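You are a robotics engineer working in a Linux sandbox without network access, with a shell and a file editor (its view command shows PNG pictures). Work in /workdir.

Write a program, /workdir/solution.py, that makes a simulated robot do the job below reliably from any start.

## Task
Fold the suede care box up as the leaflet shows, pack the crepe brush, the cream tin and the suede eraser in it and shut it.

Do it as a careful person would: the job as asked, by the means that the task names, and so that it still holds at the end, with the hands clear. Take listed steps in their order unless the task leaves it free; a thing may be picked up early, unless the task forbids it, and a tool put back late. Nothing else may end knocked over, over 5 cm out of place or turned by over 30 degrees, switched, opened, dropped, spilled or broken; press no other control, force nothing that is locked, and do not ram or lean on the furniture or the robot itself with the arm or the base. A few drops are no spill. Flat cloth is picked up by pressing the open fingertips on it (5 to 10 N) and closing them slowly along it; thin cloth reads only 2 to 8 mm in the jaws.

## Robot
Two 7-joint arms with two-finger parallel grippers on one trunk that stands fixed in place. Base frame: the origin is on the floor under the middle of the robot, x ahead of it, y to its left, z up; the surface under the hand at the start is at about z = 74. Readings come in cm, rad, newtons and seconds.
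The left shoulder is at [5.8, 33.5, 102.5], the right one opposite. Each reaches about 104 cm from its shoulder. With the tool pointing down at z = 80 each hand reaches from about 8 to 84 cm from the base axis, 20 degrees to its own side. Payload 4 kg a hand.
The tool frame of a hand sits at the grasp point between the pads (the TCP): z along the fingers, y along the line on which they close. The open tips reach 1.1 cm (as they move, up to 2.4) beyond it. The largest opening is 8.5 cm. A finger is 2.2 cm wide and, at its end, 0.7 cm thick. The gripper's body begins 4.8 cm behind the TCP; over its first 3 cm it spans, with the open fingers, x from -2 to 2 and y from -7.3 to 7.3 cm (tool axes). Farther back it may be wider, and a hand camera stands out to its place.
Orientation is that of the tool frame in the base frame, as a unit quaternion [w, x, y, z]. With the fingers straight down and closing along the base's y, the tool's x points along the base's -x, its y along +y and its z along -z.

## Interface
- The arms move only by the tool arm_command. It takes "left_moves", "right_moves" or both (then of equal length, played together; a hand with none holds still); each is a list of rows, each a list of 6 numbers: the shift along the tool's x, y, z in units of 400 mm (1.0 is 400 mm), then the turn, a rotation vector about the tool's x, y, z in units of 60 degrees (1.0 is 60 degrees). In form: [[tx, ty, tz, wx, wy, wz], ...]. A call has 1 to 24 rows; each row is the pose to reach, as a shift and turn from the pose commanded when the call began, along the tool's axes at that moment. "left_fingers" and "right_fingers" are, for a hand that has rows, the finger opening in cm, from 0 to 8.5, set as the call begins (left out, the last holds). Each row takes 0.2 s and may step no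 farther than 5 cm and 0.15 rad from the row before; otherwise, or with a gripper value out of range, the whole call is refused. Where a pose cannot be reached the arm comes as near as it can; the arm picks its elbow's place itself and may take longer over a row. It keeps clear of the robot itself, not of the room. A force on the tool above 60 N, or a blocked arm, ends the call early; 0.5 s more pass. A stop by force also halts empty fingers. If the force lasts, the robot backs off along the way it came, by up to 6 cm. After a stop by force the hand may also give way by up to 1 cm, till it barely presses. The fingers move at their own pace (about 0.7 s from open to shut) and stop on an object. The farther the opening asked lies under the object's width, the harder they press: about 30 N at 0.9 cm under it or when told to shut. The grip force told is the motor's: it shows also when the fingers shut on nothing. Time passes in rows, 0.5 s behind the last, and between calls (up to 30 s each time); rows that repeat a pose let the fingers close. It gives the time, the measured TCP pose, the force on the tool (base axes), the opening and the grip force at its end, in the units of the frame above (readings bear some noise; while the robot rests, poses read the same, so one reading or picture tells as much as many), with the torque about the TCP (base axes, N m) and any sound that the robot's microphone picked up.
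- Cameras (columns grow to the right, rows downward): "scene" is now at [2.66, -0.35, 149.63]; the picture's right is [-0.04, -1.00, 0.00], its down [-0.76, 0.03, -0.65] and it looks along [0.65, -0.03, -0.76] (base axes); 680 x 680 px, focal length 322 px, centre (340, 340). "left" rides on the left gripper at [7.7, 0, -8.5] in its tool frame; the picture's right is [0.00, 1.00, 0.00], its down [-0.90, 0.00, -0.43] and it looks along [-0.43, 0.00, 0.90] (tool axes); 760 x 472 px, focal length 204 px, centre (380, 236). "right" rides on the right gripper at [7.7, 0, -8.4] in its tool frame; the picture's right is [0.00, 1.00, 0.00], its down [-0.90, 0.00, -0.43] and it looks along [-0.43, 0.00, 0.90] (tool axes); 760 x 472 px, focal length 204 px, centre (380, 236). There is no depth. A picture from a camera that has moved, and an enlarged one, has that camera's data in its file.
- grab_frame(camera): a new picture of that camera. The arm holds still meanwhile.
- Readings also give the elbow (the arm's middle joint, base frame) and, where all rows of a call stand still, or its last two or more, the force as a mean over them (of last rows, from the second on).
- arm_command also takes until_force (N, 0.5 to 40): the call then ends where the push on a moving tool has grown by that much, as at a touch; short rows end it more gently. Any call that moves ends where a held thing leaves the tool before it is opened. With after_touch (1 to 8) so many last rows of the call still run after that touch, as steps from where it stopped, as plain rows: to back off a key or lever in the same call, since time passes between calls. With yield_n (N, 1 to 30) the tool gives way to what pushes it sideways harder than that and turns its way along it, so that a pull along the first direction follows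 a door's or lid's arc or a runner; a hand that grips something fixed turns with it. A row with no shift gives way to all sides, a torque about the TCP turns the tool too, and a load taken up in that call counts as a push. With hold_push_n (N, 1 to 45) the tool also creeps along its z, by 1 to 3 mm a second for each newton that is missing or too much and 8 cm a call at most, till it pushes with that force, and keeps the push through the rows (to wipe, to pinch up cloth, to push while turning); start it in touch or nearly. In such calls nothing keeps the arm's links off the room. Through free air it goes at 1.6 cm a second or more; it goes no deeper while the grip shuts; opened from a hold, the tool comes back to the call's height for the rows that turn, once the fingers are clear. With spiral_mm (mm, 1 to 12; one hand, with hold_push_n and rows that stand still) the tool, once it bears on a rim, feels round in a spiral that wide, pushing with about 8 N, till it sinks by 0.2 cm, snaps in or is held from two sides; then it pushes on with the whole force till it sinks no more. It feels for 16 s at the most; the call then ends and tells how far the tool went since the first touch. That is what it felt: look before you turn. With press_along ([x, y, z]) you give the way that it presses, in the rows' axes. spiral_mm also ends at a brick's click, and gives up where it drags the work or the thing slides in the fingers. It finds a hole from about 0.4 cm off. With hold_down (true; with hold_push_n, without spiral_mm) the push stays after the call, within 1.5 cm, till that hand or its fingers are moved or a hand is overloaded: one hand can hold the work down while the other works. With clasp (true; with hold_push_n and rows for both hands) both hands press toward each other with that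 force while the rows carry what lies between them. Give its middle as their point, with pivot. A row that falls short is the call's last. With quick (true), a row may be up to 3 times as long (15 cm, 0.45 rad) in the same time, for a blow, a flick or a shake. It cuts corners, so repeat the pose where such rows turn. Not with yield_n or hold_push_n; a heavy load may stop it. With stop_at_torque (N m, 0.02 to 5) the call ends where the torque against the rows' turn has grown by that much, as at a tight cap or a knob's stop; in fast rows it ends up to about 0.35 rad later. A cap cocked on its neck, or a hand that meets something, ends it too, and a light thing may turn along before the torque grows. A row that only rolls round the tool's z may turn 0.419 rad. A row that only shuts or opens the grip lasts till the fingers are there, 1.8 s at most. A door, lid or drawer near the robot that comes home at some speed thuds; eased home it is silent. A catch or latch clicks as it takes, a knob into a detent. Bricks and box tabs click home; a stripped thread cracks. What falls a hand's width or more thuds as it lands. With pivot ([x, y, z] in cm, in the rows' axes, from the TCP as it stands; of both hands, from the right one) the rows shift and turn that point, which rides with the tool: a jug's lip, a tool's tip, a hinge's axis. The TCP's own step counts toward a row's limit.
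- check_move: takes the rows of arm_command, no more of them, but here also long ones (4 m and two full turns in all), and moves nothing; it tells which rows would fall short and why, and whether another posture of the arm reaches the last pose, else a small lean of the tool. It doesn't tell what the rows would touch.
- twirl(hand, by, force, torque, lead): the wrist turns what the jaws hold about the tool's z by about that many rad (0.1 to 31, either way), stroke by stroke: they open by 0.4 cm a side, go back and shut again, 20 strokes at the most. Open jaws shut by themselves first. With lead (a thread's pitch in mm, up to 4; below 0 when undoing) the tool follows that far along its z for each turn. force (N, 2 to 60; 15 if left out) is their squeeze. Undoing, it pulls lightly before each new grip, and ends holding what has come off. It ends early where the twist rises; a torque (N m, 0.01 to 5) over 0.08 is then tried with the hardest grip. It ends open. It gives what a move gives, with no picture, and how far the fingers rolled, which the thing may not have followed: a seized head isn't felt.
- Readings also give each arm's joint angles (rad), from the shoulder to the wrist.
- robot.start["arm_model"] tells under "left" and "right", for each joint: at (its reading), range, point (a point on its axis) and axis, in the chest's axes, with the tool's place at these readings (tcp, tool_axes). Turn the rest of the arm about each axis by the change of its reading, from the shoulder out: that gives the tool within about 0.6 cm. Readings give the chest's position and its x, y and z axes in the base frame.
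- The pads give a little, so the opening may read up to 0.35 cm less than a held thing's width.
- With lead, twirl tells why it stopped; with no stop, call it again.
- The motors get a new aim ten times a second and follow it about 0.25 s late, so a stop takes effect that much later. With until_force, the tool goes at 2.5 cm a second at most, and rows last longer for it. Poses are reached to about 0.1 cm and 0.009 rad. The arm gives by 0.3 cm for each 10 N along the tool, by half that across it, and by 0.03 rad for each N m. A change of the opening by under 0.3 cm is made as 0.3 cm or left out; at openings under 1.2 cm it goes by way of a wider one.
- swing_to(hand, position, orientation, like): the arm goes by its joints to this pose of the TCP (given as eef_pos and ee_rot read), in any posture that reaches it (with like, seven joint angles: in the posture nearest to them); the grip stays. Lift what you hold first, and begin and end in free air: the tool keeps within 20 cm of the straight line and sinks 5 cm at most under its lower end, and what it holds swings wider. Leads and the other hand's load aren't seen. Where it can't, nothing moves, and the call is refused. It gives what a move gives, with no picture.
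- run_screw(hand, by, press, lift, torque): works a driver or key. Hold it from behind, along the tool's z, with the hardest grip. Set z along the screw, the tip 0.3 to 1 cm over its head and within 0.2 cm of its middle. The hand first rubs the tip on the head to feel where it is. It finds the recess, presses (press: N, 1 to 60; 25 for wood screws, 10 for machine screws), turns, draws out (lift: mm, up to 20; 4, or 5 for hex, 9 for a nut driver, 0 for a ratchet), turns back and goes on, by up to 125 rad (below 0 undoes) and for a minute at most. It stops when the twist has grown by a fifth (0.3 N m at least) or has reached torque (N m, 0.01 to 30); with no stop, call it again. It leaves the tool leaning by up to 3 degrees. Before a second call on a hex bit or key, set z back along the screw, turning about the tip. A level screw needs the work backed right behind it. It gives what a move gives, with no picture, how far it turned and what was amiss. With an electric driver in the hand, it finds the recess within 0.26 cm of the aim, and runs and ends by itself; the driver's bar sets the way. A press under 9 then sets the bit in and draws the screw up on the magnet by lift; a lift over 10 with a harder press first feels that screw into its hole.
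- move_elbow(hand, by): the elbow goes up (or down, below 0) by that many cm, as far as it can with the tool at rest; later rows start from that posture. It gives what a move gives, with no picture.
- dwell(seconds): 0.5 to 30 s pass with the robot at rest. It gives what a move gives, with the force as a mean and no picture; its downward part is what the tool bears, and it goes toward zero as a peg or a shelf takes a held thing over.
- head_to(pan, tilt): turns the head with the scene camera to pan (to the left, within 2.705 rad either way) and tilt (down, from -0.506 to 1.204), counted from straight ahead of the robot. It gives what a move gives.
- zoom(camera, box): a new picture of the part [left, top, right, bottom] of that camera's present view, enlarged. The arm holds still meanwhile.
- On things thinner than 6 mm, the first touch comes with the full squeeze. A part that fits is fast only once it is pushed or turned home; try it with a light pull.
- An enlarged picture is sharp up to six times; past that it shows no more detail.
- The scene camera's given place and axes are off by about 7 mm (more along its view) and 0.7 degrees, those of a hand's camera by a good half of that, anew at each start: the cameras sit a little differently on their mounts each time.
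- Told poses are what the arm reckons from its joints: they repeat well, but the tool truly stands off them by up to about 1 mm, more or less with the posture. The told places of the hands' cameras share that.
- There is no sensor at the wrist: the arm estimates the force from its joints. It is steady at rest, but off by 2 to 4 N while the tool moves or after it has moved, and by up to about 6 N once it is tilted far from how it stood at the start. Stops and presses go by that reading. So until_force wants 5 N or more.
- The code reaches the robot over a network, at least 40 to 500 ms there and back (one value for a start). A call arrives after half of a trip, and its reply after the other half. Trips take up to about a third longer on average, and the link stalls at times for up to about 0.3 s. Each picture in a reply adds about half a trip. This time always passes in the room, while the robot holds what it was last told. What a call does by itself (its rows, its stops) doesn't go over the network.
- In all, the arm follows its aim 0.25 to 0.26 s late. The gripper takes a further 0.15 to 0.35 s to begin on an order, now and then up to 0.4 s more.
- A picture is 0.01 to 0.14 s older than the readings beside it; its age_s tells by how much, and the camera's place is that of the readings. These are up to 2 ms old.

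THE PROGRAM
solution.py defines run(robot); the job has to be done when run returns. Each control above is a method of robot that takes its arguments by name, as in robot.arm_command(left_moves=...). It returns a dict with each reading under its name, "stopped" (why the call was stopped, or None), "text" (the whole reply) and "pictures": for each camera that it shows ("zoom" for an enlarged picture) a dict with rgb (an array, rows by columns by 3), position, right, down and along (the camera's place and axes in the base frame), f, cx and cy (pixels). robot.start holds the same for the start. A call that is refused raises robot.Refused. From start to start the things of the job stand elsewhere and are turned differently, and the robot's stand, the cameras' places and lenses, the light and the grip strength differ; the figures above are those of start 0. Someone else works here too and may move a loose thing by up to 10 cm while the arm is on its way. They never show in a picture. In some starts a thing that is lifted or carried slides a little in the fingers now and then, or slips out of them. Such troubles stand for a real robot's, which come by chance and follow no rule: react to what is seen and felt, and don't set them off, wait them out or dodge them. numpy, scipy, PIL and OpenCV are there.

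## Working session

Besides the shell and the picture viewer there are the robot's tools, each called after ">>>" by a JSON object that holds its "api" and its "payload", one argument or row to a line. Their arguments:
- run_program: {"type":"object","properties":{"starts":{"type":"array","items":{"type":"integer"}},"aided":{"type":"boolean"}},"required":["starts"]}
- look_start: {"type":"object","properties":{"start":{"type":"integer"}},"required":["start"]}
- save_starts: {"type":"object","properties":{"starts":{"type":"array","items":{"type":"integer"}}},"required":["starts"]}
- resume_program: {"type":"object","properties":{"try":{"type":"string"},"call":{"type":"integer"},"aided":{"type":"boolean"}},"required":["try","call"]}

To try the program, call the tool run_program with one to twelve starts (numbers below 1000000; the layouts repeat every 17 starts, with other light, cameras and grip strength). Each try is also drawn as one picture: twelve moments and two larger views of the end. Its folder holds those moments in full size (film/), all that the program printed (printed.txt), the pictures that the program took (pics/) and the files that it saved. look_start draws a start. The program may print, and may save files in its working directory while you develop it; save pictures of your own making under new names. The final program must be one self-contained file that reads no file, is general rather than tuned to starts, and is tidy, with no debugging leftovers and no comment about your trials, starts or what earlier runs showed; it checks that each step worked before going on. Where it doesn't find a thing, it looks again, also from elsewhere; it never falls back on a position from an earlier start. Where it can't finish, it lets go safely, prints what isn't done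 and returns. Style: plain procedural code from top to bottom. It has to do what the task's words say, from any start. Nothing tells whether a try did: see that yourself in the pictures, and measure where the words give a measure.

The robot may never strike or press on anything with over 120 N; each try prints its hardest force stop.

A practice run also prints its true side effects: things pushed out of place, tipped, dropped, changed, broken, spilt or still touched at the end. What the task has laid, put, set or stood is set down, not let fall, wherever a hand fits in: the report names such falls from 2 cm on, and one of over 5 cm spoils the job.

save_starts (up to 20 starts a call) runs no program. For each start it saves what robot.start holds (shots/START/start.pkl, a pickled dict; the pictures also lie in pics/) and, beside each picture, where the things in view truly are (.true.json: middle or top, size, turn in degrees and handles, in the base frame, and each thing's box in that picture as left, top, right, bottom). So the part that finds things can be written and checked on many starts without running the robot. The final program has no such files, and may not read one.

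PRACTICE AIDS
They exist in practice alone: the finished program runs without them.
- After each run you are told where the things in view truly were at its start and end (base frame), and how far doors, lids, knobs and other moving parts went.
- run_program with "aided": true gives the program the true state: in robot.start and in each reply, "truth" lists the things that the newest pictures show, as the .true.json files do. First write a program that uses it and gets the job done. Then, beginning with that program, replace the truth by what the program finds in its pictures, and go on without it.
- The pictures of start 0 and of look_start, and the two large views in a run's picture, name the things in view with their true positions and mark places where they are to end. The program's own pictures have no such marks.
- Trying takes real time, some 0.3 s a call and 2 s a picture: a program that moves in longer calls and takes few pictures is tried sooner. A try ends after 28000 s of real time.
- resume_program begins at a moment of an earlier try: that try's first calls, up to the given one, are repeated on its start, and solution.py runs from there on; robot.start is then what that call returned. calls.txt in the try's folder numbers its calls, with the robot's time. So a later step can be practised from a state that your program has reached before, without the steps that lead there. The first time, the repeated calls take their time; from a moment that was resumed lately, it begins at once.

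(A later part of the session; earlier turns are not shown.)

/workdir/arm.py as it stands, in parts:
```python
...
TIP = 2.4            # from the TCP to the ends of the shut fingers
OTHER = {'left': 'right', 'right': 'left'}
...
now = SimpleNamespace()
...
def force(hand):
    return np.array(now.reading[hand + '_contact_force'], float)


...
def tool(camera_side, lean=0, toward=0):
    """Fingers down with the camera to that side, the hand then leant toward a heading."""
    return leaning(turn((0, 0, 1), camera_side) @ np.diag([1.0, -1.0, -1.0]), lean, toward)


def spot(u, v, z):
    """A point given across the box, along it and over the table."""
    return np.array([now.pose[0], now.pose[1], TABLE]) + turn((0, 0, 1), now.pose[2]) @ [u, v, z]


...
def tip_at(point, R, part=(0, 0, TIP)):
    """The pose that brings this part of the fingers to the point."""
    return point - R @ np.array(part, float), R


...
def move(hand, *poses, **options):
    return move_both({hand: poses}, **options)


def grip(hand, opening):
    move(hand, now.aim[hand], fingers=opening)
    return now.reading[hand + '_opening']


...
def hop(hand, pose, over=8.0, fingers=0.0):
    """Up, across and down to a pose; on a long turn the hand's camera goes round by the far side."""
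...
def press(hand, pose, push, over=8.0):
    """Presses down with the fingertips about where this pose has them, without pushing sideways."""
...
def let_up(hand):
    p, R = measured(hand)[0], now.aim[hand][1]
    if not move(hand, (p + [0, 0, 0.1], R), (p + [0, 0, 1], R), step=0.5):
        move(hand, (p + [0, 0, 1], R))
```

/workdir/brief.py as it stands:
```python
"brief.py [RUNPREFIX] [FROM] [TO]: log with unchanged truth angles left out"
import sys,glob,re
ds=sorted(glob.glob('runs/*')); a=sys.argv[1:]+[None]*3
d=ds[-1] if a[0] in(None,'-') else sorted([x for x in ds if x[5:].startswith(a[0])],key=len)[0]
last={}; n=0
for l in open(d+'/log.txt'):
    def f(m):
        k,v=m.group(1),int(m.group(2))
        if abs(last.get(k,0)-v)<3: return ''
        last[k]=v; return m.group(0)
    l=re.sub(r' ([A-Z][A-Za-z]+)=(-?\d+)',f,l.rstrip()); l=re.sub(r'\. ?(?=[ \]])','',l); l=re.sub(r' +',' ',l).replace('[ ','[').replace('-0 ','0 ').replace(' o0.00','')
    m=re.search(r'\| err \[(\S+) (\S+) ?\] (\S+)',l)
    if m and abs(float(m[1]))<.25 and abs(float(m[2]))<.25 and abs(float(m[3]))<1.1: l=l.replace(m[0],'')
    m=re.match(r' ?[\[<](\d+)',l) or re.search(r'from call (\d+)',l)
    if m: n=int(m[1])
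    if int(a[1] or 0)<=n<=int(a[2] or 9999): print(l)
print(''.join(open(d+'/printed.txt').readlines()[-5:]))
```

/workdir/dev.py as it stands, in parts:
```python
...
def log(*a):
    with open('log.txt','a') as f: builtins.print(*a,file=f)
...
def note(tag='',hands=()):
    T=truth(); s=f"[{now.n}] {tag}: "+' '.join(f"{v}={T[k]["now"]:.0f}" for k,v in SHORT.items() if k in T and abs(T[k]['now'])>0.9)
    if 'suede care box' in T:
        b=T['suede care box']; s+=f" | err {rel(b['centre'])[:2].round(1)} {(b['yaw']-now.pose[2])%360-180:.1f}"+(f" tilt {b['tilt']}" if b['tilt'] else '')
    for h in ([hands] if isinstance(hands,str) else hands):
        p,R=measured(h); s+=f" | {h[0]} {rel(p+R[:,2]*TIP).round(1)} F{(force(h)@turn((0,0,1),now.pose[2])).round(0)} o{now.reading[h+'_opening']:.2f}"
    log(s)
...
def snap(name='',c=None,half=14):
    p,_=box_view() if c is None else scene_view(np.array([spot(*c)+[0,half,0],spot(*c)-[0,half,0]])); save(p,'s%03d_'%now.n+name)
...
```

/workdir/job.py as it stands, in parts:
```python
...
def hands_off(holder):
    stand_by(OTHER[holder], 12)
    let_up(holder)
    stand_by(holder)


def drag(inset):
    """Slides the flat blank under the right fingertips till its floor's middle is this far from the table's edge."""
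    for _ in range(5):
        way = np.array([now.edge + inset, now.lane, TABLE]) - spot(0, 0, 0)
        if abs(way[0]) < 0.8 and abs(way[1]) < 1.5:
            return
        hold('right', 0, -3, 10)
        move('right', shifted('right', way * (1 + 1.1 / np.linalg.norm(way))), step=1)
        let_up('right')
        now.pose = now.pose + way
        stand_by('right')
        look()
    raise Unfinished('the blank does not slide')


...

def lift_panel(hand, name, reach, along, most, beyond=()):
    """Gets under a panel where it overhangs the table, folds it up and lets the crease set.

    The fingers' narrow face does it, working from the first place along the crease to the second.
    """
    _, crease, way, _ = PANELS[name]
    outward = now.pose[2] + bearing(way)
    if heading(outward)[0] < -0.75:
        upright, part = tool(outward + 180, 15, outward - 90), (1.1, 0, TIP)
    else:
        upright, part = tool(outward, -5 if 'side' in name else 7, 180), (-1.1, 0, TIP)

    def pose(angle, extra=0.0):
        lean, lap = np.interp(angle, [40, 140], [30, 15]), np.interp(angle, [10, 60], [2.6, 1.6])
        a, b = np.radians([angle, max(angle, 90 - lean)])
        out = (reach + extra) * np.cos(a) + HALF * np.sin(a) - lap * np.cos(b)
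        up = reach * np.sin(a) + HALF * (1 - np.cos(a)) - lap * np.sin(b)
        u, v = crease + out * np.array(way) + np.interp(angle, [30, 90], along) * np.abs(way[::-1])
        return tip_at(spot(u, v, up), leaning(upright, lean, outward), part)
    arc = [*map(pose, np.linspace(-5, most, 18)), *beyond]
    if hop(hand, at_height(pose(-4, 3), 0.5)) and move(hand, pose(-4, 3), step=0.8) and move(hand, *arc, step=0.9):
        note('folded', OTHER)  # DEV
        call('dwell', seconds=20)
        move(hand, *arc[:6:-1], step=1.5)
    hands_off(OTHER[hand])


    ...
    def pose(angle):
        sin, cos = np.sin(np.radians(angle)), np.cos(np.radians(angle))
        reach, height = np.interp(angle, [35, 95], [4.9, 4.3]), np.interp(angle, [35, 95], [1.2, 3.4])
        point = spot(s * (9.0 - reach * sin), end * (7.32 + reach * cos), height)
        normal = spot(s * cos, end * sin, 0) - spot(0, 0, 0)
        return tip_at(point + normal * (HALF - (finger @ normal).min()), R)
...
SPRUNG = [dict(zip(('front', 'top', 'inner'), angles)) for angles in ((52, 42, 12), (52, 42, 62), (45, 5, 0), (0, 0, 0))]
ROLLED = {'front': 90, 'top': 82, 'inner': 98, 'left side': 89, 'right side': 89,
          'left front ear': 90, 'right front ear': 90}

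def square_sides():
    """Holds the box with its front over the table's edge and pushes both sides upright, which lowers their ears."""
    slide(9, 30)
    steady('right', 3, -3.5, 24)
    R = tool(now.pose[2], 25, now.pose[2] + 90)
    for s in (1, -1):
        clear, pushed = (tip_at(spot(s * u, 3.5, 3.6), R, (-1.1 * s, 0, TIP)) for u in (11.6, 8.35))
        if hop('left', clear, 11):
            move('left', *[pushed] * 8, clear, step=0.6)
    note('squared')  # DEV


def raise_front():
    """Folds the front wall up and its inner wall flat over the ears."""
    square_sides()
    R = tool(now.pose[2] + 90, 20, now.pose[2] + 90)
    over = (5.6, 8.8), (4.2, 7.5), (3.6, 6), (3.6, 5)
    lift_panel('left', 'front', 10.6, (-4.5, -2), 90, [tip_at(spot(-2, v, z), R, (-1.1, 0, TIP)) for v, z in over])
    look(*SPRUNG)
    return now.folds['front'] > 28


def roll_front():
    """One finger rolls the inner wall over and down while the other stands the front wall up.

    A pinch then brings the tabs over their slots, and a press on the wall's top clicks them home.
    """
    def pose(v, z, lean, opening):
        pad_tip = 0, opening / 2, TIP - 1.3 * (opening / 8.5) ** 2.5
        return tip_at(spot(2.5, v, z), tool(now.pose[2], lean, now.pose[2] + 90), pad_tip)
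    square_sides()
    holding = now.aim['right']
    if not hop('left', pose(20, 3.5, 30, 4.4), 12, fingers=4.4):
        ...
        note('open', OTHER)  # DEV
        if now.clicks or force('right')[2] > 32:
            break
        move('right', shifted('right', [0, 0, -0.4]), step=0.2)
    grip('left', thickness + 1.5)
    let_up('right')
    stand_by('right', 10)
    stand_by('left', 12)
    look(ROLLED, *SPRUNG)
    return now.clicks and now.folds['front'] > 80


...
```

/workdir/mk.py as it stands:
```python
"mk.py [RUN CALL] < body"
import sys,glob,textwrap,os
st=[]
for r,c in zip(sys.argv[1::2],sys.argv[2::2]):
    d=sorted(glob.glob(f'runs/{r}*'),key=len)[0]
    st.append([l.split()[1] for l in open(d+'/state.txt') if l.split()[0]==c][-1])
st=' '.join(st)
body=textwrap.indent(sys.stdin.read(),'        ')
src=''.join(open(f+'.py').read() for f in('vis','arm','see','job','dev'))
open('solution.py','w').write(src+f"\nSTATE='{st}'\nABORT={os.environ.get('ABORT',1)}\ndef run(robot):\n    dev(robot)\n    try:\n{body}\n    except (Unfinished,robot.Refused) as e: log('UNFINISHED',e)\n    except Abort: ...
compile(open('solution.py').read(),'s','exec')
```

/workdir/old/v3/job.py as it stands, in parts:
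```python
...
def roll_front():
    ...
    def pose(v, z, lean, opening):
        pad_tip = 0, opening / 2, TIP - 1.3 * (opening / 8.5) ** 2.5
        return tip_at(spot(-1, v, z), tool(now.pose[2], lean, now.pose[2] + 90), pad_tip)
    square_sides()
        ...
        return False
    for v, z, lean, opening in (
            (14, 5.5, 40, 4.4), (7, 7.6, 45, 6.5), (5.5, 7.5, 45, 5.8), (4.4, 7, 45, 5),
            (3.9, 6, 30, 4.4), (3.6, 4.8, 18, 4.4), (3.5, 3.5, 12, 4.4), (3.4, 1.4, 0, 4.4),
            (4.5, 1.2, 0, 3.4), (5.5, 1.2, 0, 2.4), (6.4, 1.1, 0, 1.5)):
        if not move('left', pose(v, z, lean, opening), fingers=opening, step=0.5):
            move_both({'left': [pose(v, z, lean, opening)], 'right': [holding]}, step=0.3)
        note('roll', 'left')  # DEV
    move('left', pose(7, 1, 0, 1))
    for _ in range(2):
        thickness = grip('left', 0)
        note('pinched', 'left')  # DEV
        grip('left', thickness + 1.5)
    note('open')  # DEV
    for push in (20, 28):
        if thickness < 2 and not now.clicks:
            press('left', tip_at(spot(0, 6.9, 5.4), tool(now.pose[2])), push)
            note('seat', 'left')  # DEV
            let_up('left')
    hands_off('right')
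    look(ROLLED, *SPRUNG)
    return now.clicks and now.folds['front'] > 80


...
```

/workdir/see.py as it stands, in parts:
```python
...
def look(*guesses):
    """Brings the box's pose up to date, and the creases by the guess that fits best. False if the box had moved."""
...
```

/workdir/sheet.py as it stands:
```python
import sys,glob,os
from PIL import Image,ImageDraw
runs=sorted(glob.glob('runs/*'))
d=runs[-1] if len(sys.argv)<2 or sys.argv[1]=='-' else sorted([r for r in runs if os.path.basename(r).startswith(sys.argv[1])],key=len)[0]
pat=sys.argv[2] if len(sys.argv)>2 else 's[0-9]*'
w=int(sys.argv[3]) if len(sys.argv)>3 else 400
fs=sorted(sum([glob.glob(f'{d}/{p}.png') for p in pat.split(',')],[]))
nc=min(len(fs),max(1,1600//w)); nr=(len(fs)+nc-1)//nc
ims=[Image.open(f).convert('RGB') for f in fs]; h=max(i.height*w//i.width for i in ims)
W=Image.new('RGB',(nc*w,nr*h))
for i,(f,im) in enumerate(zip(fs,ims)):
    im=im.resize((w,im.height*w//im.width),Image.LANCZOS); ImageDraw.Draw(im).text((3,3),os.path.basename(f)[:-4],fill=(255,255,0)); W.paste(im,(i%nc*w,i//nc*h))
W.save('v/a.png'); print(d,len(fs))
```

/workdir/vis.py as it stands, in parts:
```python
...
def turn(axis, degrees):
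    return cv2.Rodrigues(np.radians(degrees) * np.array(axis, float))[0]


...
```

```bash
cd /workdir && python3 brief.py | cut -c1-190; python3 sheet.py - 's[0-9]*' 500
```

```text
[168] look 0.83 d[0 0 0] : SL=83 SR=85 FEL=82 FER=84 BEL=78 BER=78 FW=47 WT=26 IW=27 
[172] squared: 
[176] roll:  | l [2.7 15.5 3.9] F[-1 0 -0] o4.39
[177] roll: FEL=87 FER=88 FW=77 WT=29  | l [2.6 8.9 4.8] F[-2 1 0] o6.53
[178] roll: FW=84 WT=32 IW=30  | l [2.6 7.2 5.2] F[-1 2 0] o5.80
[179] roll: FEL=93 FER=91 FW=89 WT=36 IW=34  | l [2.7 5.9 5] F[-1 3 0] o5.04
[180] roll: FEL=96 FER=96 WT=42 IW=42  | l [2.6 5.7 4.8] F[-1 2 3] o4.24
[181] roll: IW=54  | l [2.7 5.6 4.4] F[-1 4 6] o4.32
[182] roll: IW=75  | l [2.7 5.5 3.5] F[-1 5 9] o4.52
[183] roll: FEL=92 FER=92 WT=39 IW=96  | l [2.7 5.5 2.1] F[-2 4 11] o5.04
[184] roll: SL=86 WT=44 IW=105  | l [2.7 6 2] F[-2 3 10] o4.08
[185] roll: WT=48 IW=109  | l [2.7 6.6 1.9] F[-2 3 9] o2.52
 <186> stopped in row 1 (left hand): the held thing left the tool; the commanded pose is now the measured one
 <187> stopped in row 6 (left hand): the held thing left the tool; the commanded pose is now the measured one
[187] roll: SR=88 WT=52 IW=118  | l [2.5 7 1.3] F[-1 -1 -0] o1.52
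[188] free: | err [0.3 -0.1] 0.1 | l [2.6 7 1.3] F[-1 0 0] o1.56
 <189> right hand out of reach, approached as far as the arm can: row 9 (row 9: the arm would meet the other arm; short by 0.7 cm and 0.052 rad)
[194] pressed: IW=121 | err [-0.7 0.4] -7.9 tilt 4 | l [2.7 7.2 1] F[0 6 1] o1.68 | r [-2.2 6.6 4.1] F[0 -4 4]
[196] pinched: WT=58 | err [-0.8 0.4] -7.9 tilt 4 | l [2.6 7.4 1] F[1 7 1] o1.23 | r [-2.2 6.5 4] F[-1 -5 4]
[197] open: WT=52 | err [-0.8 0.8] -8.9 tilt 2 | l [2.7 7.5 0.8] F[0 3 0] o1.79 | r [-2.3 7 3.9] F[0 -1 3]
[199] pinched: WT=58 | err [-0.2 0.6] -3.9 tilt 1 | l [2.7 7.8 0.7] F[0 8 -0] o1.04 | r [-2.2 6.6 3.6] F[0 -5 4]
[200] open: WT=55 IW=118 | err [-0.2 1] -3.9 | l [2.6 7.9 0.6] F[-1 3 -1] o1.60 | r [-2.3 6.9 3.6] F[0 -1 4]
 <201> stopped in row 3 (left hand): the held thing left the tool; the commanded pose is now the measured one
[202] pinched: WT=58 IW=121 | err [0.1 0.8] -1.9 | l [2.7 8 0.4] F[-1 5 1] o0.96 | r [-2.2 6.6 3.3] F[1 -2 0]
[203] open: WT=53 IW=118 | err [0.1 1.2] -1.9 | l [2.7 8.1 0.4] F[-1 0 -0] o1.64 | r [-2.2 6.9 3.4] F[0 2 1]
 <207> right hand out of reach, approached as far as the arm can: row 3 (row 3: the arm would meet the other arm; short by 0.4 cm and 0.0 rad)
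 <208> stopped in row 4 (left hand): the arm was blocked (hand on the other arm); the commanded pose is now the measured one
[209] look 0.71 d[2.7 -0.6 -4.8] front=52 top=37 inner=9: WT=47 IW=113 | err [-2.2 4.5] 3.8 tilt 13
0

runs/049_start11 3
```

View /workdir/v/a.png

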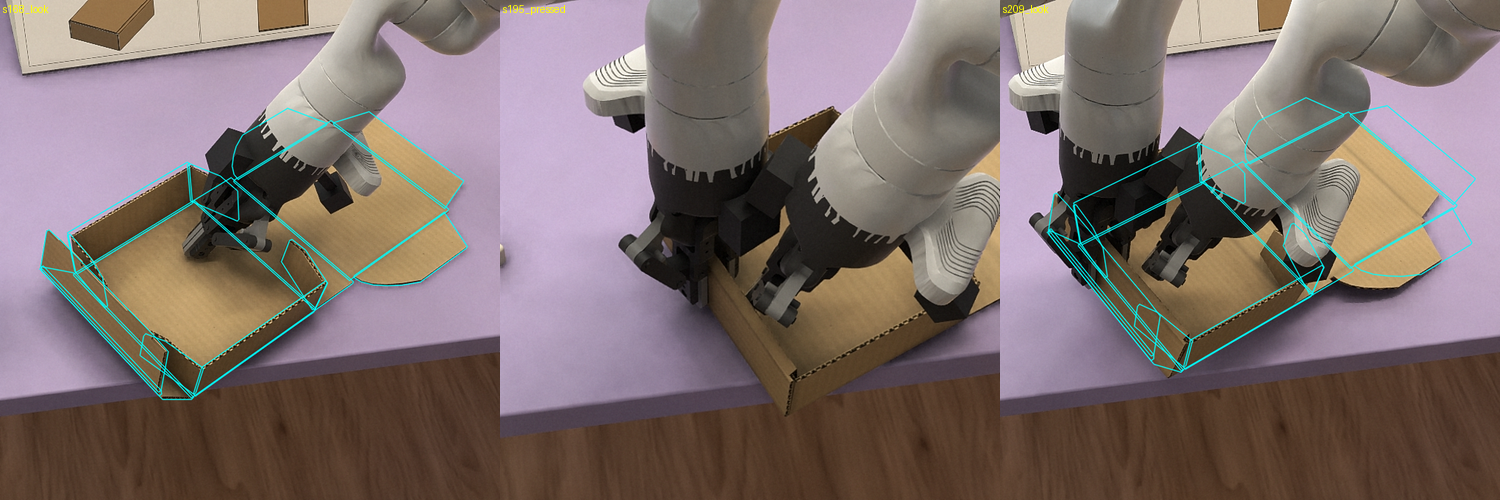

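View /workdir/runs/049_start11/film.png

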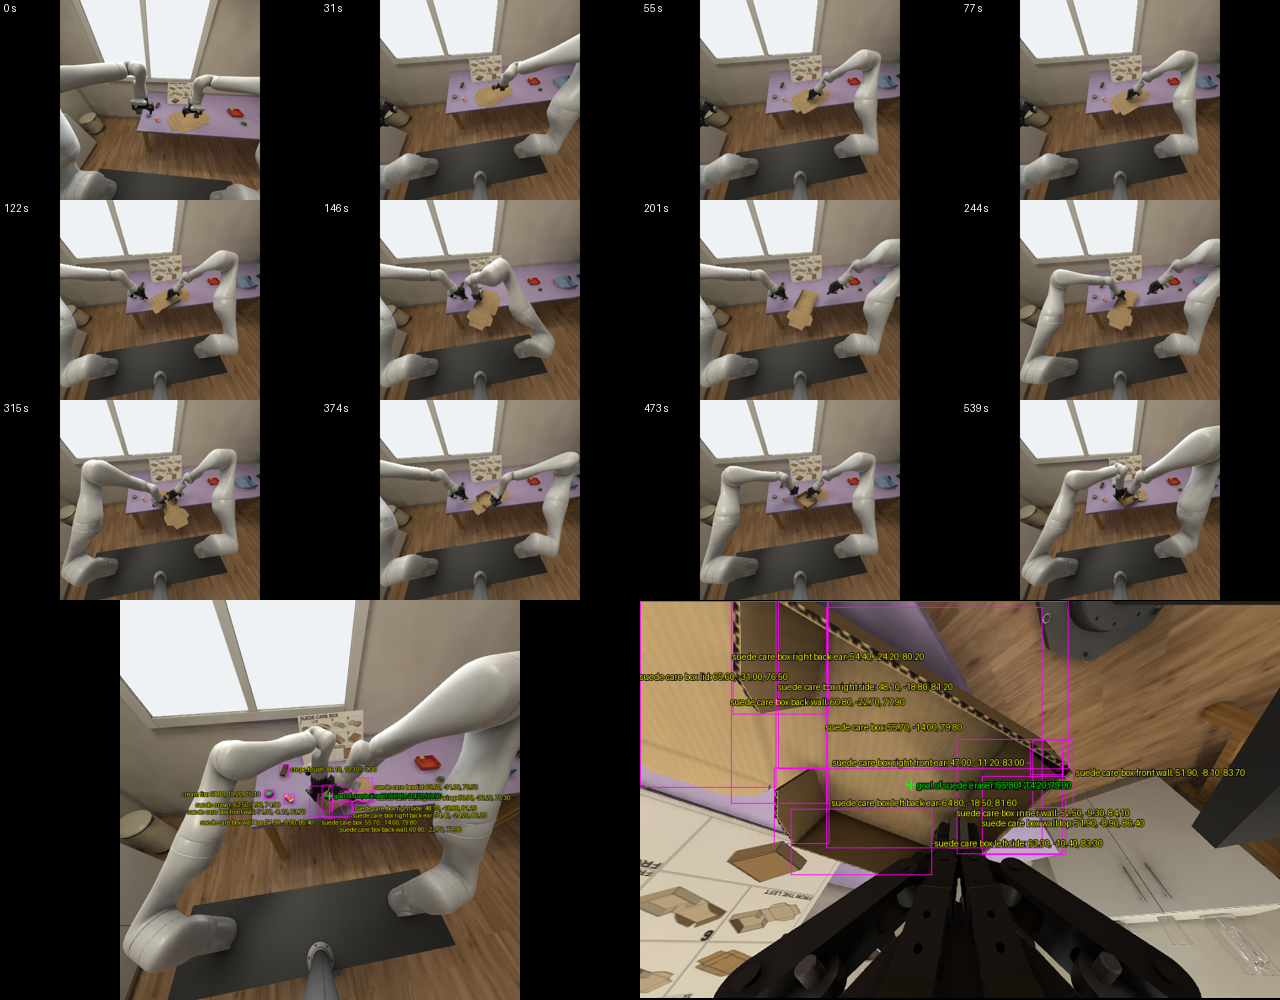

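```bash
cd /workdir && ABORT=0 python3 mk.py 049 187 <<'E'
def astride(z,lean): return tip_at(spot(2.5,7.33,z),tool(now.pose[2],lean,now.pose[2]+180))
grip('left',0); note('pinch','left'); grip('left',1.4); note('open','left')
log(move('left',astride(2.0,20),astride(2.6,47),step=0.5)); note('lean',OTHER)
snap('lean',(0,5,6))
for z in (2.2,1.9,1.6,1.3,1.0,0.7):
    move('left',astride(z,47),step=0.3); note(f'z{z}','left')
    if force('left')[2]>20: break
snap('press',(0,5,6))
grip('left',0); note('pinch','left'); grip('left',1.5); note('open','left')
E
```

```text
(no output)
```

>>> {"api": "resume_program", "payload": {
  "try": "049_start11",
  "call": 187,
  "aided": true
}}

```text
start 11: the program ran to its end; ended at 523 s after 13 calls; force stops 0; side effects: care box is still touched; care box front is still touched; care box roll is still touched; care box inner is still touched; picture: runs/050_start11/film.png
truly, at the start (base frame, cm): suede care box middle [64.7, -22.1, 74.1], turned -157.0 degrees; crepe brush middle [86.1, 10.1, 75.3], turned 164.0 degrees; suede care box inside top [64.8, -22.2, 74.3], turned -157.0 degrees; cream tin middle [67.8, 19.2, 75.1], turned 83.0 degrees; suede eraser middle [62.5, 7.9, 74.9], turned -145.0 degrees; suede care box right front ear middle [50.4, -16.9, 74.1], turned to -0.0 degrees (shut 90.0, open 0.0); suede care box right side middle [54.4, -26.4, 74.1], turned to -0.0 degrees (shut 90.0, open 0.0); suede care box front wall middle [60.8, -12.7, 74.1], turned to -0.0 degrees (shut 90.0, open 0.0); suede care box wall top middle [59.7, -10.0, 74.1], turned to -0.0 degrees (shut 90.0, open 0.0); suede care box inner wall middle [58.6, -7.4, 74.1], turned to -0.0 degrees (shut 90.0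, open 0.0); suede care box right back ear middle [58.3, -35.8, 74.1], turned to 0.0 degrees (shut 90.0, open 0.0); suede care box back wall middle [68.7, -31.5, 74.1], turned to -0.0 degrees (shut 90.0, open 0.0); suede care box left front ear middle [71.1, -8.3, 74.1], turned to -0.0 degrees (shut 90.0, open 0.0); suede care box left side middle [75.1, -17.8, 74.1], turned to -0.0 degrees (shut 90.0, open 0.0); suede care box right lid wing middle [63.2, -44.7, 74.1], turned to 0.0 degrees (shut 90.0, open 0.0); suede care box left back ear middle [79.0, -27.2, 74.1], turned to 0.0 degrees (shut 90.0, open 0.0)
truly, at the end (base frame, cm): suede care box middle [57.1, -16.1, 74.1], turned -151.0 degrees; crepe brush middle [86.1, 10.1, 75.3], turned 164.0 degrees; suede care box inside top [57.2, -16.2, 74.3], turned -151.0 degrees; cream tin middle [67.8, 19.2, 75.1], turned 83.0 degrees; suede eraser middle [62.5, 7.9, 74.9], turned -145.0 degrees; suede care box inner wall middle [53.9, -10.1, 77.2], turned to 121.0 degrees (shut 90.0, open 0.0); suede care box front wall middle [53.5, -9.4, 76.7], turned to 90.4 degrees (shut 90.0, open 0.0); suede care box wall top middle [53.6, -9.6, 79.5], turned to 52.7 degrees (shut 90.0, open 0.0); suede care box left back ear middle [66.2, -20.2, 76.8], turned to 77.5 degrees (shut 90.0, open 0.0); suede care box left front ear middle [58.7, -6.9, 76.8], turned to 89.9 degrees (shut 90.0, open 0.0); suede care box right front ear middle [48.5, -12.4, 76.8], turned to 89.9 degrees (shut 90.0, open 0.0); suede care box left side middle [64.8, -11.9, 76.7], turned to 87.8 degrees (shut 90.0, open 0.0); suede care box back wall middle [62.0, -25.1, 74.1], turned to 0.0 degrees (shut 90.0, open 0.0); suede care box right back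 ear middle [55.7, -25.9, 76.8], turned to 78.2 degrees (shut 90.0, open 0.0); suede care box right side middle [49.5, -20.3, 76.7], turned to 87.8 degrees (shut 90.0, open 0.0); suede care box lid middle [66.7, -33.6, 74.1], turned to -0.0 degrees (shut 90.0, open 0.0)
truly, parts that move: suede care box right front ear turns from 90 (shut) to 0 (open) degrees: -0 at the start, -0 to 96.3 on the way, 89.9 at the end; suede care box right side turns from 90 (shut) to 0 (open) degrees: -0 at the start, -0 to 87.8 on the way, 87.8 at the end; suede care box front wall turns from 90 (shut) to 0 (open) degrees: -0 at the start, -0 to 91.1 on the way, 90.4 at the end; suede care box wall top turns from 90 (shut) to 0 (open) degrees: -0 at the start, -0 to 57.5 on the way, 52.7 at the end; suede care box inner wall turns from 90 (shut) to 0 (open) degrees: -0 at the start, -0 to 122.2 on the way, 121 at the end; suede care box right back ear turns from 90 (shut) to 0 (open) degrees: 0 at the start, 0 to 78.2 on the way, 78.2 at the end; suede care box back wall turns from 90 (shut) to 0 (open) degrees: -0 at the start, -0 to 0.4 on the way, 0 at the end; suede care box left front ear turns from 90 (shut) to 0 (open) degrees: -0 at the start, -0 to 98.1 on the way, 89.9 at the end
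```

```bash
cd /workdir && python3 brief.py | cut -c1-190; python3 sheet.py - 's[0-9]*' 500
```

```text
[188] pinch: SL=88 SR=88 FEL=90 FER=90 BEL=78 BER=78 FW=91 WT=57 IW=122 | err [0.3 -0.3] 0.1 | l [2.6 7.1 1.3] F[-1 3 1] o0.92
[189] open: | err [0.4 -0.3] 0.1 | l [2.7 7 1.3] F[-2 0 -1] o1.20
True
[190] lean: WT=50 | err [0.5 0.2] -0.9 | l [2.6 7.3 2.5] F[-2 -1 -2] o1.52 | r [3.6 -2.7 0.8] F[0 2 1]
[192] z2.2: | err [0.5 0.2] -0.9 | l [2.6 7.3 2.4] F[-2 -1 1] o1.52
[193] z1.9: | err [0.5 0.2] -0.9 | l [2.6 7.3 2.2] F[-2 0 2] o1.52
[194] z1.6: | err [0.5 0.2] -0.9 | l [2.6 7.3 1.9] F[-2 0 4] o1.56
[195] z1.3: | err [0.5 0.2] -0.9 | l [2.7 7.3 1.7] F[-1 0 5] o1.56
[196] z1.0: | err [0.5 0.2] -0.9 | l [2.6 7.3 1.6] F[-1 1 9] o1.56
[197] z0.7: IW=119 | err [0.5 0.2] -0.9 | l [2.6 7.2 1.6] F[-2 3 14] o1.56
[199] pinch: WT=58 IW=122 | err [0.4 0.2] -0.9 | l [2.6 7.4 1.6] F[-3 6 13] o0.96
[200] open: WT=53 | err [0.4 0.3] -0.9 | l [2.7 7.4 1.6] F[-3 -1 1] o1.36

runs/050_start11 2
```

View /workdir/v/a.png

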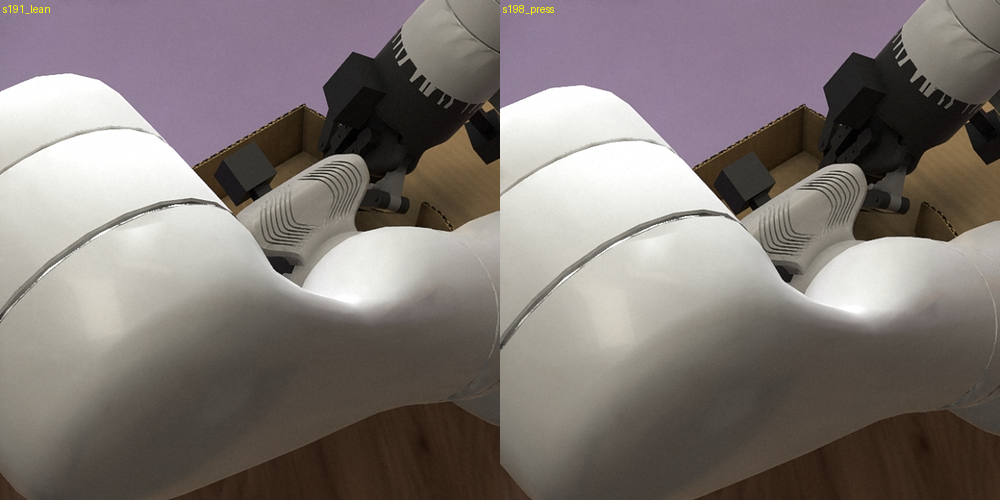

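```bash
cd /workdir && ABORT=0 python3 mk.py 049 187 <<'E'
def astride(z,lean): return tip_at(spot(2.5,7.33,z),tool(now.pose[2],lean,now.pose[2]+180))
log(move('left',astride(2.0,20),astride(2.6,47),step=0.5)); note('lean',OTHER)
for z in (1.3,0.9,0.6,0.3,0.0,-0.3,-0.6):
    move('left',astride(z,47),step=0.3); note(f'z{z}','left'); log(np.array(now.reading['left_moment'])@turn((0,0,1),now.pose[2]))
    if force('left')[2]>36 or now.clicks: break
grip('left',0); note('pinch','left'); grip('left',1.5); note('open','left'); log(now.reading['text'])
E
```

```text
(no output)
```

>>> {"api": "resume_program", "payload": {
  "try": "049_start11",
  "call": 187,
  "aided": true
}}

```text
start 11: the program ran to its end; ended at 522 s after 10 calls; force stops 0; side effects: care box is still touched; care box roll is still touched; care box inner is still touched; picture: runs/051_start11/film.png
truly, at the start (base frame, cm): suede care box middle [64.7, -22.1, 74.1], turned -157.0 degrees; crepe brush middle [86.1, 10.1, 75.3], turned 164.0 degrees; suede care box inside top [64.8, -22.2, 74.3], turned -157.0 degrees; cream tin middle [67.8, 19.2, 75.1], turned 83.0 degrees; suede eraser middle [62.5, 7.9, 74.9], turned -145.0 degrees; suede care box right front ear middle [50.4, -16.9, 74.1], turned to -0.0 degrees (shut 90.0, open 0.0); suede care box right side middle [54.4, -26.4, 74.1], turned to -0.0 degrees (shut 90.0, open 0.0); suede care box front wall middle [60.8, -12.7, 74.1], turned to -0.0 degrees (shut 90.0, open 0.0); suede care box wall top middle [59.7, -10.0, 74.1], turned to -0.0 degrees (shut 90.0, open 0.0); suede care box inner wall middle [58.6, -7.4, 74.1], turned to -0.0 degrees (shut 90.0, open 0.0); suede care box right back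 ear middle [58.3, -35.8, 74.1], turned to 0.0 degrees (shut 90.0, open 0.0); suede care box back wall middle [68.7, -31.5, 74.1], turned to -0.0 degrees (shut 90.0, open 0.0); suede care box left front ear middle [71.1, -8.3, 74.1], turned to -0.0 degrees (shut 90.0, open 0.0); suede care box left side middle [75.1, -17.8, 74.1], turned to -0.0 degrees (shut 90.0, open 0.0); suede care box right lid wing middle [63.2, -44.7, 74.1], turned to 0.0 degrees (shut 90.0, open 0.0); suede care box left back ear middle [79.0, -27.2, 74.1], turned to 0.0 degrees (shut 90.0, open 0.0)
truly, at the end (base frame, cm): suede care box middle [57.1, -16.1, 74.1], turned -151.0 degrees; crepe brush middle [86.1, 10.1, 75.3], turned 164.0 degrees; suede care box inside top [57.2, -16.2, 74.3], turned -151.0 degrees; cream tin middle [67.8, 19.2, 75.1], turned 83.0 degrees; suede eraser middle [62.5, 7.9, 74.9], turned -145.0 degrees; suede care box inner wall middle [53.9, -10.1, 77.2], turned to 119.3 degrees (shut 90.0, open 0.0); suede care box front wall middle [53.5, -9.4, 76.7], turned to 90.2 degrees (shut 90.0, open 0.0); suede care box wall top middle [53.6, -9.6, 79.5], turned to 53.0 degrees (shut 90.0, open 0.0); suede care box left back ear middle [66.2, -20.2, 76.8], turned to 77.5 degrees (shut 90.0, open 0.0); suede care box left front ear middle [58.7, -6.9, 76.8], turned to 89.7 degrees (shut 90.0, open 0.0); suede care box right front ear middle [48.5, -12.4, 76.8], turned to 89.7 degrees (shut 90.0, open 0.0); suede care box back wall middle [62.1, -25.1, 74.2], turned to 0.0 degrees (shut 90.0, open 0.0); suede care box left side middle [64.8, -11.9, 76.7], turned to 87.7 degrees (shut 90.0, open 0.0); suede care box right back ear middle [55.7, -25.9, 76.8], turned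 to 78.2 degrees (shut 90.0, open 0.0); suede care box right side middle [49.5, -20.3, 76.7], turned to 87.7 degrees (shut 90.0, open 0.0); suede care box lid middle [66.7, -33.6, 74.1], turned to -0.0 degrees (shut 90.0, open 0.0)
truly, parts that move: suede care box right front ear turns from 90 (shut) to 0 (open) degrees: -0 at the start, -0 to 90.1 on the way, 89.7 at the end; suede care box right side turns from 90 (shut) to 0 (open) degrees: -0 at the start, -0 to 87.8 on the way, 87.7 at the end; suede care box front wall turns from 90 (shut) to 0 (open) degrees: -0 at the start, -0 to 90.5 on the way, 90.2 at the end; suede care box wall top turns from 90 (shut) to 0 (open) degrees: -0 at the start, -0 to 56.3 on the way, 53 at the end; suede care box inner wall turns from 90 (shut) to 0 (open) degrees: -0 at the start, -0 to 120.9 on the way, 119.3 at the end; suede care box right back ear turns from 90 (shut) to 0 (open) degrees: 0 at the start, 0 to 78.2 on the way, 78.2 at the end; suede care box back wall turns from 90 (shut) to 0 (open) degrees: -0 at the start, -0 to 0.6 on the way, 0 at the end; suede care box left front ear turns from 90 (shut) to 0 (open) degrees: -0 at the start, -0 to 90.1 on the way, 89.7 at the end
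```

```bash
cd /workdir && python3 brief.py | cut -c1-190
```

```text
True
[188] lean: SL=88 SR=88 FEL=90 FER=90 BEL=78 BER=78 FW=90 WT=51 IW=119 | err [0.4 0.3] -0.9 tilt 1 | l [2.6 7.3 2.6] F[-2 -2 -2] o1.56 | r [3.6 -2.6 0.8] F[1 2 3]
[189] z1.3: | err [0.4 0.3] -0.9 | l [2.7 7.3 1.7] F[-3 0 4] o1.56
[-0.11 -0.57 0.16]
[190] z0.9: | err [0.4 0.3] -0.9 | l [2.7 7.3 1.7] F[-3 3 11] o1.56
[-0.09 -0.32 0.15]
[191] z0.6: | err [0.4 0.3] -0.9 | l [2.6 7.2 1.6] F[-4 5 16] o1.60
[-0.07 -0.14 0.11]
[192] z0.3: | err [0.4 0.3] -0.9 | l [2.6 7.2 1.6] F[-4 6 19] o1.60
[-0.06 -0.02 0.07]
[193] z0.0: | err [0.4 0.3] -0.9 | l [2.6 7.2 1.5] F[-5 8 24] o1.64
[-0.05 0.13 -0.01]
[194] z-0.3: WT=55 IW=115 | err [0.4 0.3] -0.9 | l [2.6 7.2 1.5] F[-5 10 27] o1.68
[-0.05 0.25 -0.05]
[195] z-0.6: | err [0.4 0.3] -0.9 | l [2.6 7.2 1.5] F[-6 11 32] o1.72
[0.02 0.39 -0.03]
[196] pinch: WT=52 IW=120 | err [0.4 0.3] -0.9 | l [2.6 7.3 1.5] F[-6 11 32] o1.44
[197] open: | err [0.4 0.3] -0.9 | l [2.6 7.3 1.5] F[-3 -3 1] o1.52
clock: 522.1
left_eef_pos: [54.04, -9.76, 77.19]
left_ee_rot: [-0.104, 0.893, 0.235, 0.37]
left_contact_force: [-1.1, -3.9, 1.0]
left_mean force: [-1.12, -3.04, 0.4]
left_moment: [0.16, -0.46, 0.2]
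left_opening: 1.52
left_finger_force: 1.0
left_joint angles: [1.084, 1.133, 0.023, 1.183, 0.906, 1.08, -2.142]
left_elbow: [24.3, -0.41, 120.29]
right_eef_pos: [61.21, -18.32, 76.85]
right_ee_rot: [-0.188, 0.684, -0.681, -0.18]
right_contact_force: [-0.5, 1.7, 1.8]
right_mean force: [-0.42, 1.28, 1.93]
right_moment: [-0.4, -0.05, -0.02]
right_opening: 0.0
right_finger_force: 11.5
right_joint angles: [-0.164, 0.969, -0.258, 1.466, -0.459, 0.775, -1.211]
right_elbow: [39.99, -39.21, 126.5]
left joints allow a turn about the tool's z of: [5.236, -1.92]
chest position: [0.0, 0.01, 102.49]
chest axes: [[1.0, 0.0, 0.0001], [0.0, 1.0, 0.0], [-0.0001, 0.0, 1.0]]
head pan, tilt: [-0.15, 0.929]
```

```bash
cd /workdir && grep '^## [78]' runs/048_start1*/log.txt; python3 - <<'E'
s=open('job.py').read()
a=s.index("    let_up('right')\n    note('free'"); b=s.index("    look(ROLLED, *SPRUNG)")
s=s[:a]+'''    move('left', pose(7, 1, 0, 1))
    for _ in range(2):
        thickness = grip('left', 0)
        note('pinched', 'left')  # DEV
        grip('left', thickness + 1.5)
    note('open')  # DEV
    for push in (20, 28):
        if thickness < 2 and not now.clicks:
            press('left', tip_at(spot(0, 6.9, 5.4), tool(now.pose[2])), push)
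            note('seat', 'left')  # DEV
            let_up('left')
    hands_off('right')
'''+s[b:]
s=s.replace("return tip_at(spot(2.5, v, z), tool(now.pose[2], lean","return tip_at(spot(-1, v, z), tool(now.pose[2], lean")
a=s.index("def raise_front"); b=s.index("def roll_front")
s=s[:a]+'''def raise_front():
    square_sides()
    lift_panel('left', 'front', 10.6, (-4.5, -2), 95)
    look(*SPRUNG)
    return now.folds['front'] > 28


def crease_top():
    """Stands the front wall up and presses its narrow top flat, close to the crease that is to give."""
    def pose(v, z, lean):
        return tip_at(spot(-1, v, z), tool(now.pose[2] + 90, lean, now.pose[2] + 90), (-1.1, 0, TIP))
    hop('left', pose(19, 3, 40), 12)
    for v, z, lean in ((13, 2.5, 40), (8, 4.6, 40), (7.7, 6.6, 40), (7.1, 6.4, 32), (6.5, 6.1, 25), (5.9, 5.2, 10), (5.7, 4.2, 0)):
        move('left', pose(v, z, lean), step=0.5)
        note('crease', OTHER)  # DEV
    move('left', pose(6, 5.6, 0), pose(7.5, 7.5, 20), pose(12, 8, 30), pose(19, 6, 30), step=1)
    note('creased')  # DEV


'''+s[b:]
s=s.replace("    square_sides()\n    holding =","    square_sides()\n    crease_top()\n    holding =")
s=s.replace("def lift_panel(hand, name, reach, along, most, beyond=()):","def lift_panel(hand, name, reach, along, most):").replace("[*map(pose, np.linspace(-5, most, 18)), *beyond]","list(map(pose, np.linspace(-5, most, 18)))")
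open('job.py','w').write(s)
E
```

```text
runs/048_start1/log.txt:## 7 fold the front wall up (from call 142)
runs/048_start1/log.txt:## 8 roll the inner wall over and seat its tabs (from call 173)
runs/048_start1/log.txt:## 8 roll the inner wall over and seat its tabs (from call 216) RETRY
runs/048_start1/log.txt:## 8 roll the inner wall over and seat its tabs (from call 258) RETRY RETRY
runs/048_start1/log.txt:## 8 roll the inner wall over and seat its tabs (from call 312) RETRY RETRY RETRY
runs/048_start11/log.txt:## 7 fold the front wall up (from call 133)
runs/048_start11/log.txt:## 8 roll the inner wall over and seat its tabs (from call 164)
runs/048_start11/log.txt:## 8 roll the inner wall over and seat its tabs (from call 206) RETRY
runs/048_start11/log.txt:## 8 roll the inner wall over and seat its tabs (from call 249) RETRY RETRY
runs/048_start11/log.txt:## 8 roll the inner wall over and seat its tabs (from call 291) RETRY RETRY RETRY
runs/048_start13/log.txt:## 7 fold the front wall up (from call 137)
runs/048_start13/log.txt:## 8 roll the inner wall over and seat its tabs (from call 167)
runs/048_start13/log.txt:## 8 roll the inner wall over and seat its tabs (from call 212) RETRY
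runs/048_start13/log.txt:## 8 roll the inner wall over and seat its tabs (from call 256) RETRY RETRY
runs/048_start13/log.txt:## 8 roll the inner wall over and seat its tabs (from call 310) RETRY RETRY RETRY
```

```bash
cd /workdir && ABORT=0 python3 mk.py 048_start11 206 048_start13 148 <<'E'
if now.n<160: log(raise_front())
log(roll_front())
E
```

```text
(no output)
```

>>> {"api": "resume_program", "payload": {
  "try": "048_start11",
  "call": 206,
  "aided": true
}}

```text
start 11: the program ran to its end; ended at 638 s after 53 calls; force stops 0; side effects: none; picture: runs/052_start11/film.png
truly, at the start (base frame, cm): suede care box middle [64.7, -22.1, 74.1], turned -157.0 degrees; crepe brush middle [86.1, 10.1, 75.3], turned 164.0 degrees; suede care box inside top [64.8, -22.2, 74.3], turned -157.0 degrees; cream tin middle [67.8, 19.2, 75.1], turned 83.0 degrees; suede eraser middle [62.5, 7.9, 74.9], turned -145.0 degrees; suede care box right front ear middle [50.4, -16.9, 74.1], turned to -0.0 degrees (shut 90.0, open 0.0); suede care box right side middle [54.4, -26.4, 74.1], turned to -0.0 degrees (shut 90.0, open 0.0); suede care box front wall middle [60.8, -12.7, 74.1], turned to -0.0 degrees (shut 90.0, open 0.0); suede care box wall top middle [59.7, -10.0, 74.1], turned to -0.0 degrees (shut 90.0, open 0.0); suede care box inner wall middle [58.6, -7.4, 74.1], turned to -0.0 degrees (shut 90.0, open 0.0); suede care box right back ear middle [58.3, -35.8, 74.1], turned to 0.0 degrees (shut 90.0, open 0.0); suede care box back wall middle [68.7, -31.5, 74.1], turned to -0.0 degrees (shut 90.0, open 0.0); suede care box left front ear middle [71.1, -8.3, 74.1], turned to -0.0 degrees (shut 90.0, open 0.0); suede care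 box left side middle [75.1, -17.8, 74.1], turned to -0.0 degrees (shut 90.0, open 0.0); suede care box right lid wing middle [63.2, -44.7, 74.1], turned to 0.0 degrees (shut 90.0, open 0.0); suede care box left back ear middle [79.0, -27.2, 74.1], turned to 0.0 degrees (shut 90.0, open 0.0)
truly, at the end (base frame, cm): suede care box middle [57.0, -15.8, 74.1], turned -151.0 degrees; crepe brush middle [86.1, 10.1, 75.3], turned 164.0 degrees; suede care box inside top [57.1, -16.0, 74.3], turned -151.0 degrees; cream tin middle [67.8, 19.2, 75.1], turned 83.0 degrees; suede eraser middle [62.5, 7.9, 74.9], turned -145.0 degrees; suede care box right lid wing middle [58.1, -38.4, 74.2], turned to 0.4 degrees (shut 90.0, open 0.0); suede care box wall top middle [51.7, -6.4, 78.5], turned to 31.4 degrees (shut 90.0, open 0.0); suede care box right back ear middle [55.5, -25.8, 77.0], turned to 78.0 degrees (shut 90.0, open 0.0); suede care box inner wall middle [52.8, -8.4, 80.0], turned to 70.7 degrees (shut 90.0, open 0.0); suede care box left front ear middle [58.4, -6.2, 76.9], turned to 83.7 degrees (shut 90.0, open 0.0); suede care box front wall middle [52.5, -7.8, 76.2], turned to 52.4 degrees (shut 90.0, open 0.0); suede care box lid middle [66.8, -33.2, 74.2], turned to -0.0 degrees (shut 90.0, open 0.0); suede care box back wall middle [62.0, -24.7, 74.2], turned to 0.0 degrees (shut 90.0, open 0.0); suede care box right side middle [49.2, -20.2, 76.7], turned to 82.9 degrees (shut 90.0, open 0.0); suede care box right front ear middle [47.9, -12.1, 77.0], turned to 82.0 degrees (shut 90.0, open 0.0); suede care box lid flap middle [71.3, -41.2, 74.2], turned to 0.0 degrees (shut 90.0, open 0.0)
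truly, parts that move: suede care box right front ear turns from 90 (shut) to 0 (open) degrees: -0 at the start, -0 to 96.4 on the way, 82 at the end; suede care box right side turns from 90 (shut) to 0 (open) degrees: -0 at the start, -0 to 90.2 on the way, 82.9 at the end; suede care box front wall turns from 90 (shut) to 0 (open) degrees: -0 at the start, -0 to 91.3 on the way, 52.4 at the end; suede care box wall top turns from 90 (shut) to 0 (open) degrees: -0 at the start, -0 to 58.4 on the way, 31.4 at the end; suede care box inner wall turns from 90 (shut) to 0 (open) degrees: -0 at the start, -0 to 122.2 on the way, 70.7 at the end; suede care box right back ear turns from 90 (shut) to 0 (open) degrees: 0 at the start, 0 to 78.2 on the way, 78 at the end; suede care box back wall turns from 90 (shut) to 0 (open) degrees: -0 at the start, -0 to -0 on the way, 0 at the end; suede care box left front ear turns from 90 (shut) to 0 (open) degrees: -0 at the start, -0 to 99.3 on the way, 83.7 at the end
```

>>> {"api": "resume_program", "payload": {
  "try": "048_start13",
  "call": 148,
  "aided": true
}}

```text
start 13: the program ran to its end; ended at 601 s after 60 calls; force stops 0; side effects: none; picture: runs/053_start13/film.png
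truly, at the start (base frame, cm): suede care box middle [57.7, -23.8, 74.1], turned -179.0 degrees; crepe brush middle [55.0, 2.6, 75.3], turned 91.0 degrees; suede care box inside top [57.7, -24.0, 74.3], turned -179.0 degrees; cream tin middle [82.7, 5.9, 75.1], turned -2.0 degrees; suede eraser middle [64.2, 5.3, 74.9], turned -16.0 degrees; suede care box right back ear middle [46.7, -34.2, 74.1], turned to 0.0 degrees (shut 90.0, open 0.0); suede care box right side middle [46.5, -24.0, 74.1], turned to -0.0 degrees (shut 90.0, open 0.0); suede care box right lid wing middle [47.9, -44.2, 74.1], turned to 0.0 degrees (shut 90.0, open 0.0); suede care box back wall middle [57.9, -34.0, 74.1], turned to -0.0 degrees (shut 90.0, open 0.0); suede care box right front ear middle [46.3, -13.8, 74.1], turned to -0.0 degrees (shut 90.0, open 0.0); suede care box lid middle [58.1, -43.7, 74.1], turned to 0.0 degrees (shut 90.0, open 0.0); suede care box inner wall middle [57.4, -7.8, 74.1], turned to -0.0 degrees (shut 90.0, open 0.0); suede care box front wall middle [57.5, -13.6, 74.1], turned to -0.0 degrees (shut 90.0, open 0.0); suede care box wall top middle [57.4, -10.7, 74.1], turned to -0.0 degrees (shut 90.0, open 0.0); suede care box left back ear middle [69.1, -33.8, 74.1], turned to 0.0 degrees (shut 90.0, open 0.0); suede care box lid flap middle [58.2, -53.0, 74.1], turned to 0.0 degrees (shut 90.0, open 0.0)
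truly, at the end (base frame, cm): suede care box middle [52.2, -25.0, 74.2], turned -149.0 degrees; crepe brush middle [55.0, 2.6, 75.3], turned 91.0 degrees; suede care box inside top [52.3, -25.2, 74.3], turned -149.0 degrees; cream tin middle [82.7, 5.9, 75.1], turned -2.0 degrees; suede eraser middle [64.2, 5.3, 74.9], turned -16.0 degrees; suede care box right lid wing middle [53.9, -47.6, 74.2], turned to 0.3 degrees (shut 90.0, open 0.0); suede care box right back ear middle [50.1, -35.6, 77.6], turned to 75.6 degrees (shut 90.0, open 0.0); suede care box wall top middle [47.8, -17.7, 78.8], turned to 151.9 degrees (shut 90.0, open 0.0); suede care box front wall middle [47.9, -17.9, 76.7], turned to 76.9 degrees (shut 90.0, open 0.0); suede care box left front ear middle [57.5, -16.6, 76.8], turned to 162.4 degrees (shut 90.0, open 0.0); suede care box inner wall middle [48.7, -19.1, 76.6], turned to 4.1 degrees (shut 90.0, open 0.0); suede care box lid middle [62.5, -42.1, 74.1], turned to -0.0 degrees (shut 90.0, open 0.0); suede care box right side middle [43.8, -30.0, 76.5], turned to 64.6 degrees (shut 90.0, open 0.0); suede care box back wall middle [57.5, -33.8, 74.2], turned to 0.0 degrees (shut 90.0, open 0.0); suede care box left side middle [60.5, -20.0, 76.5], turned to 66.2 degrees (shut 90.0, open 0.0); suede care box lid flap middle [67.2, -50.0, 74.1], turned to 0.0 degrees (shut 90.0, open 0.0)
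truly, parts that move: suede care box right back ear turns from 90 (shut) to 0 (open) degrees: 0 at the start, -6.9 to 129.9 on the way, 75.6 at the end; suede care box right side turns from 90 (shut) to 0 (open) degrees: -0 at the start, -0 to 137.9 on the way, 64.6 at the end; suede care box right lid wing turns from 90 (shut) to 0 (open) degrees: 0 at the start, 0 to 0.3 on the way, 0.3 at the end; suede care box back wall turns from 90 (shut) to 0 (open) degrees: -0 at the start, -0.1 to 0.4 on the way, 0 at the end; suede care box right front ear turns from 90 (shut) to 0 (open) degrees: -0 at the start, -6.9 to 170.6 on the way, 161.8 at the end; suede care box lid turns from 90 (shut) to 0 (open) degrees: 0 at the start, -1 to 0 on the way, -0 at the end; suede care box inner wall turns from 90 (shut) to 0 (open) degrees: -0 at the start, -0 to 11.4 on the way, 4.1 at the end; suede care box front wall turns from 90 (shut) to 0 (open) degrees: -0 at the start, -0 to 111.3 on the way, 76.9 at the end
```

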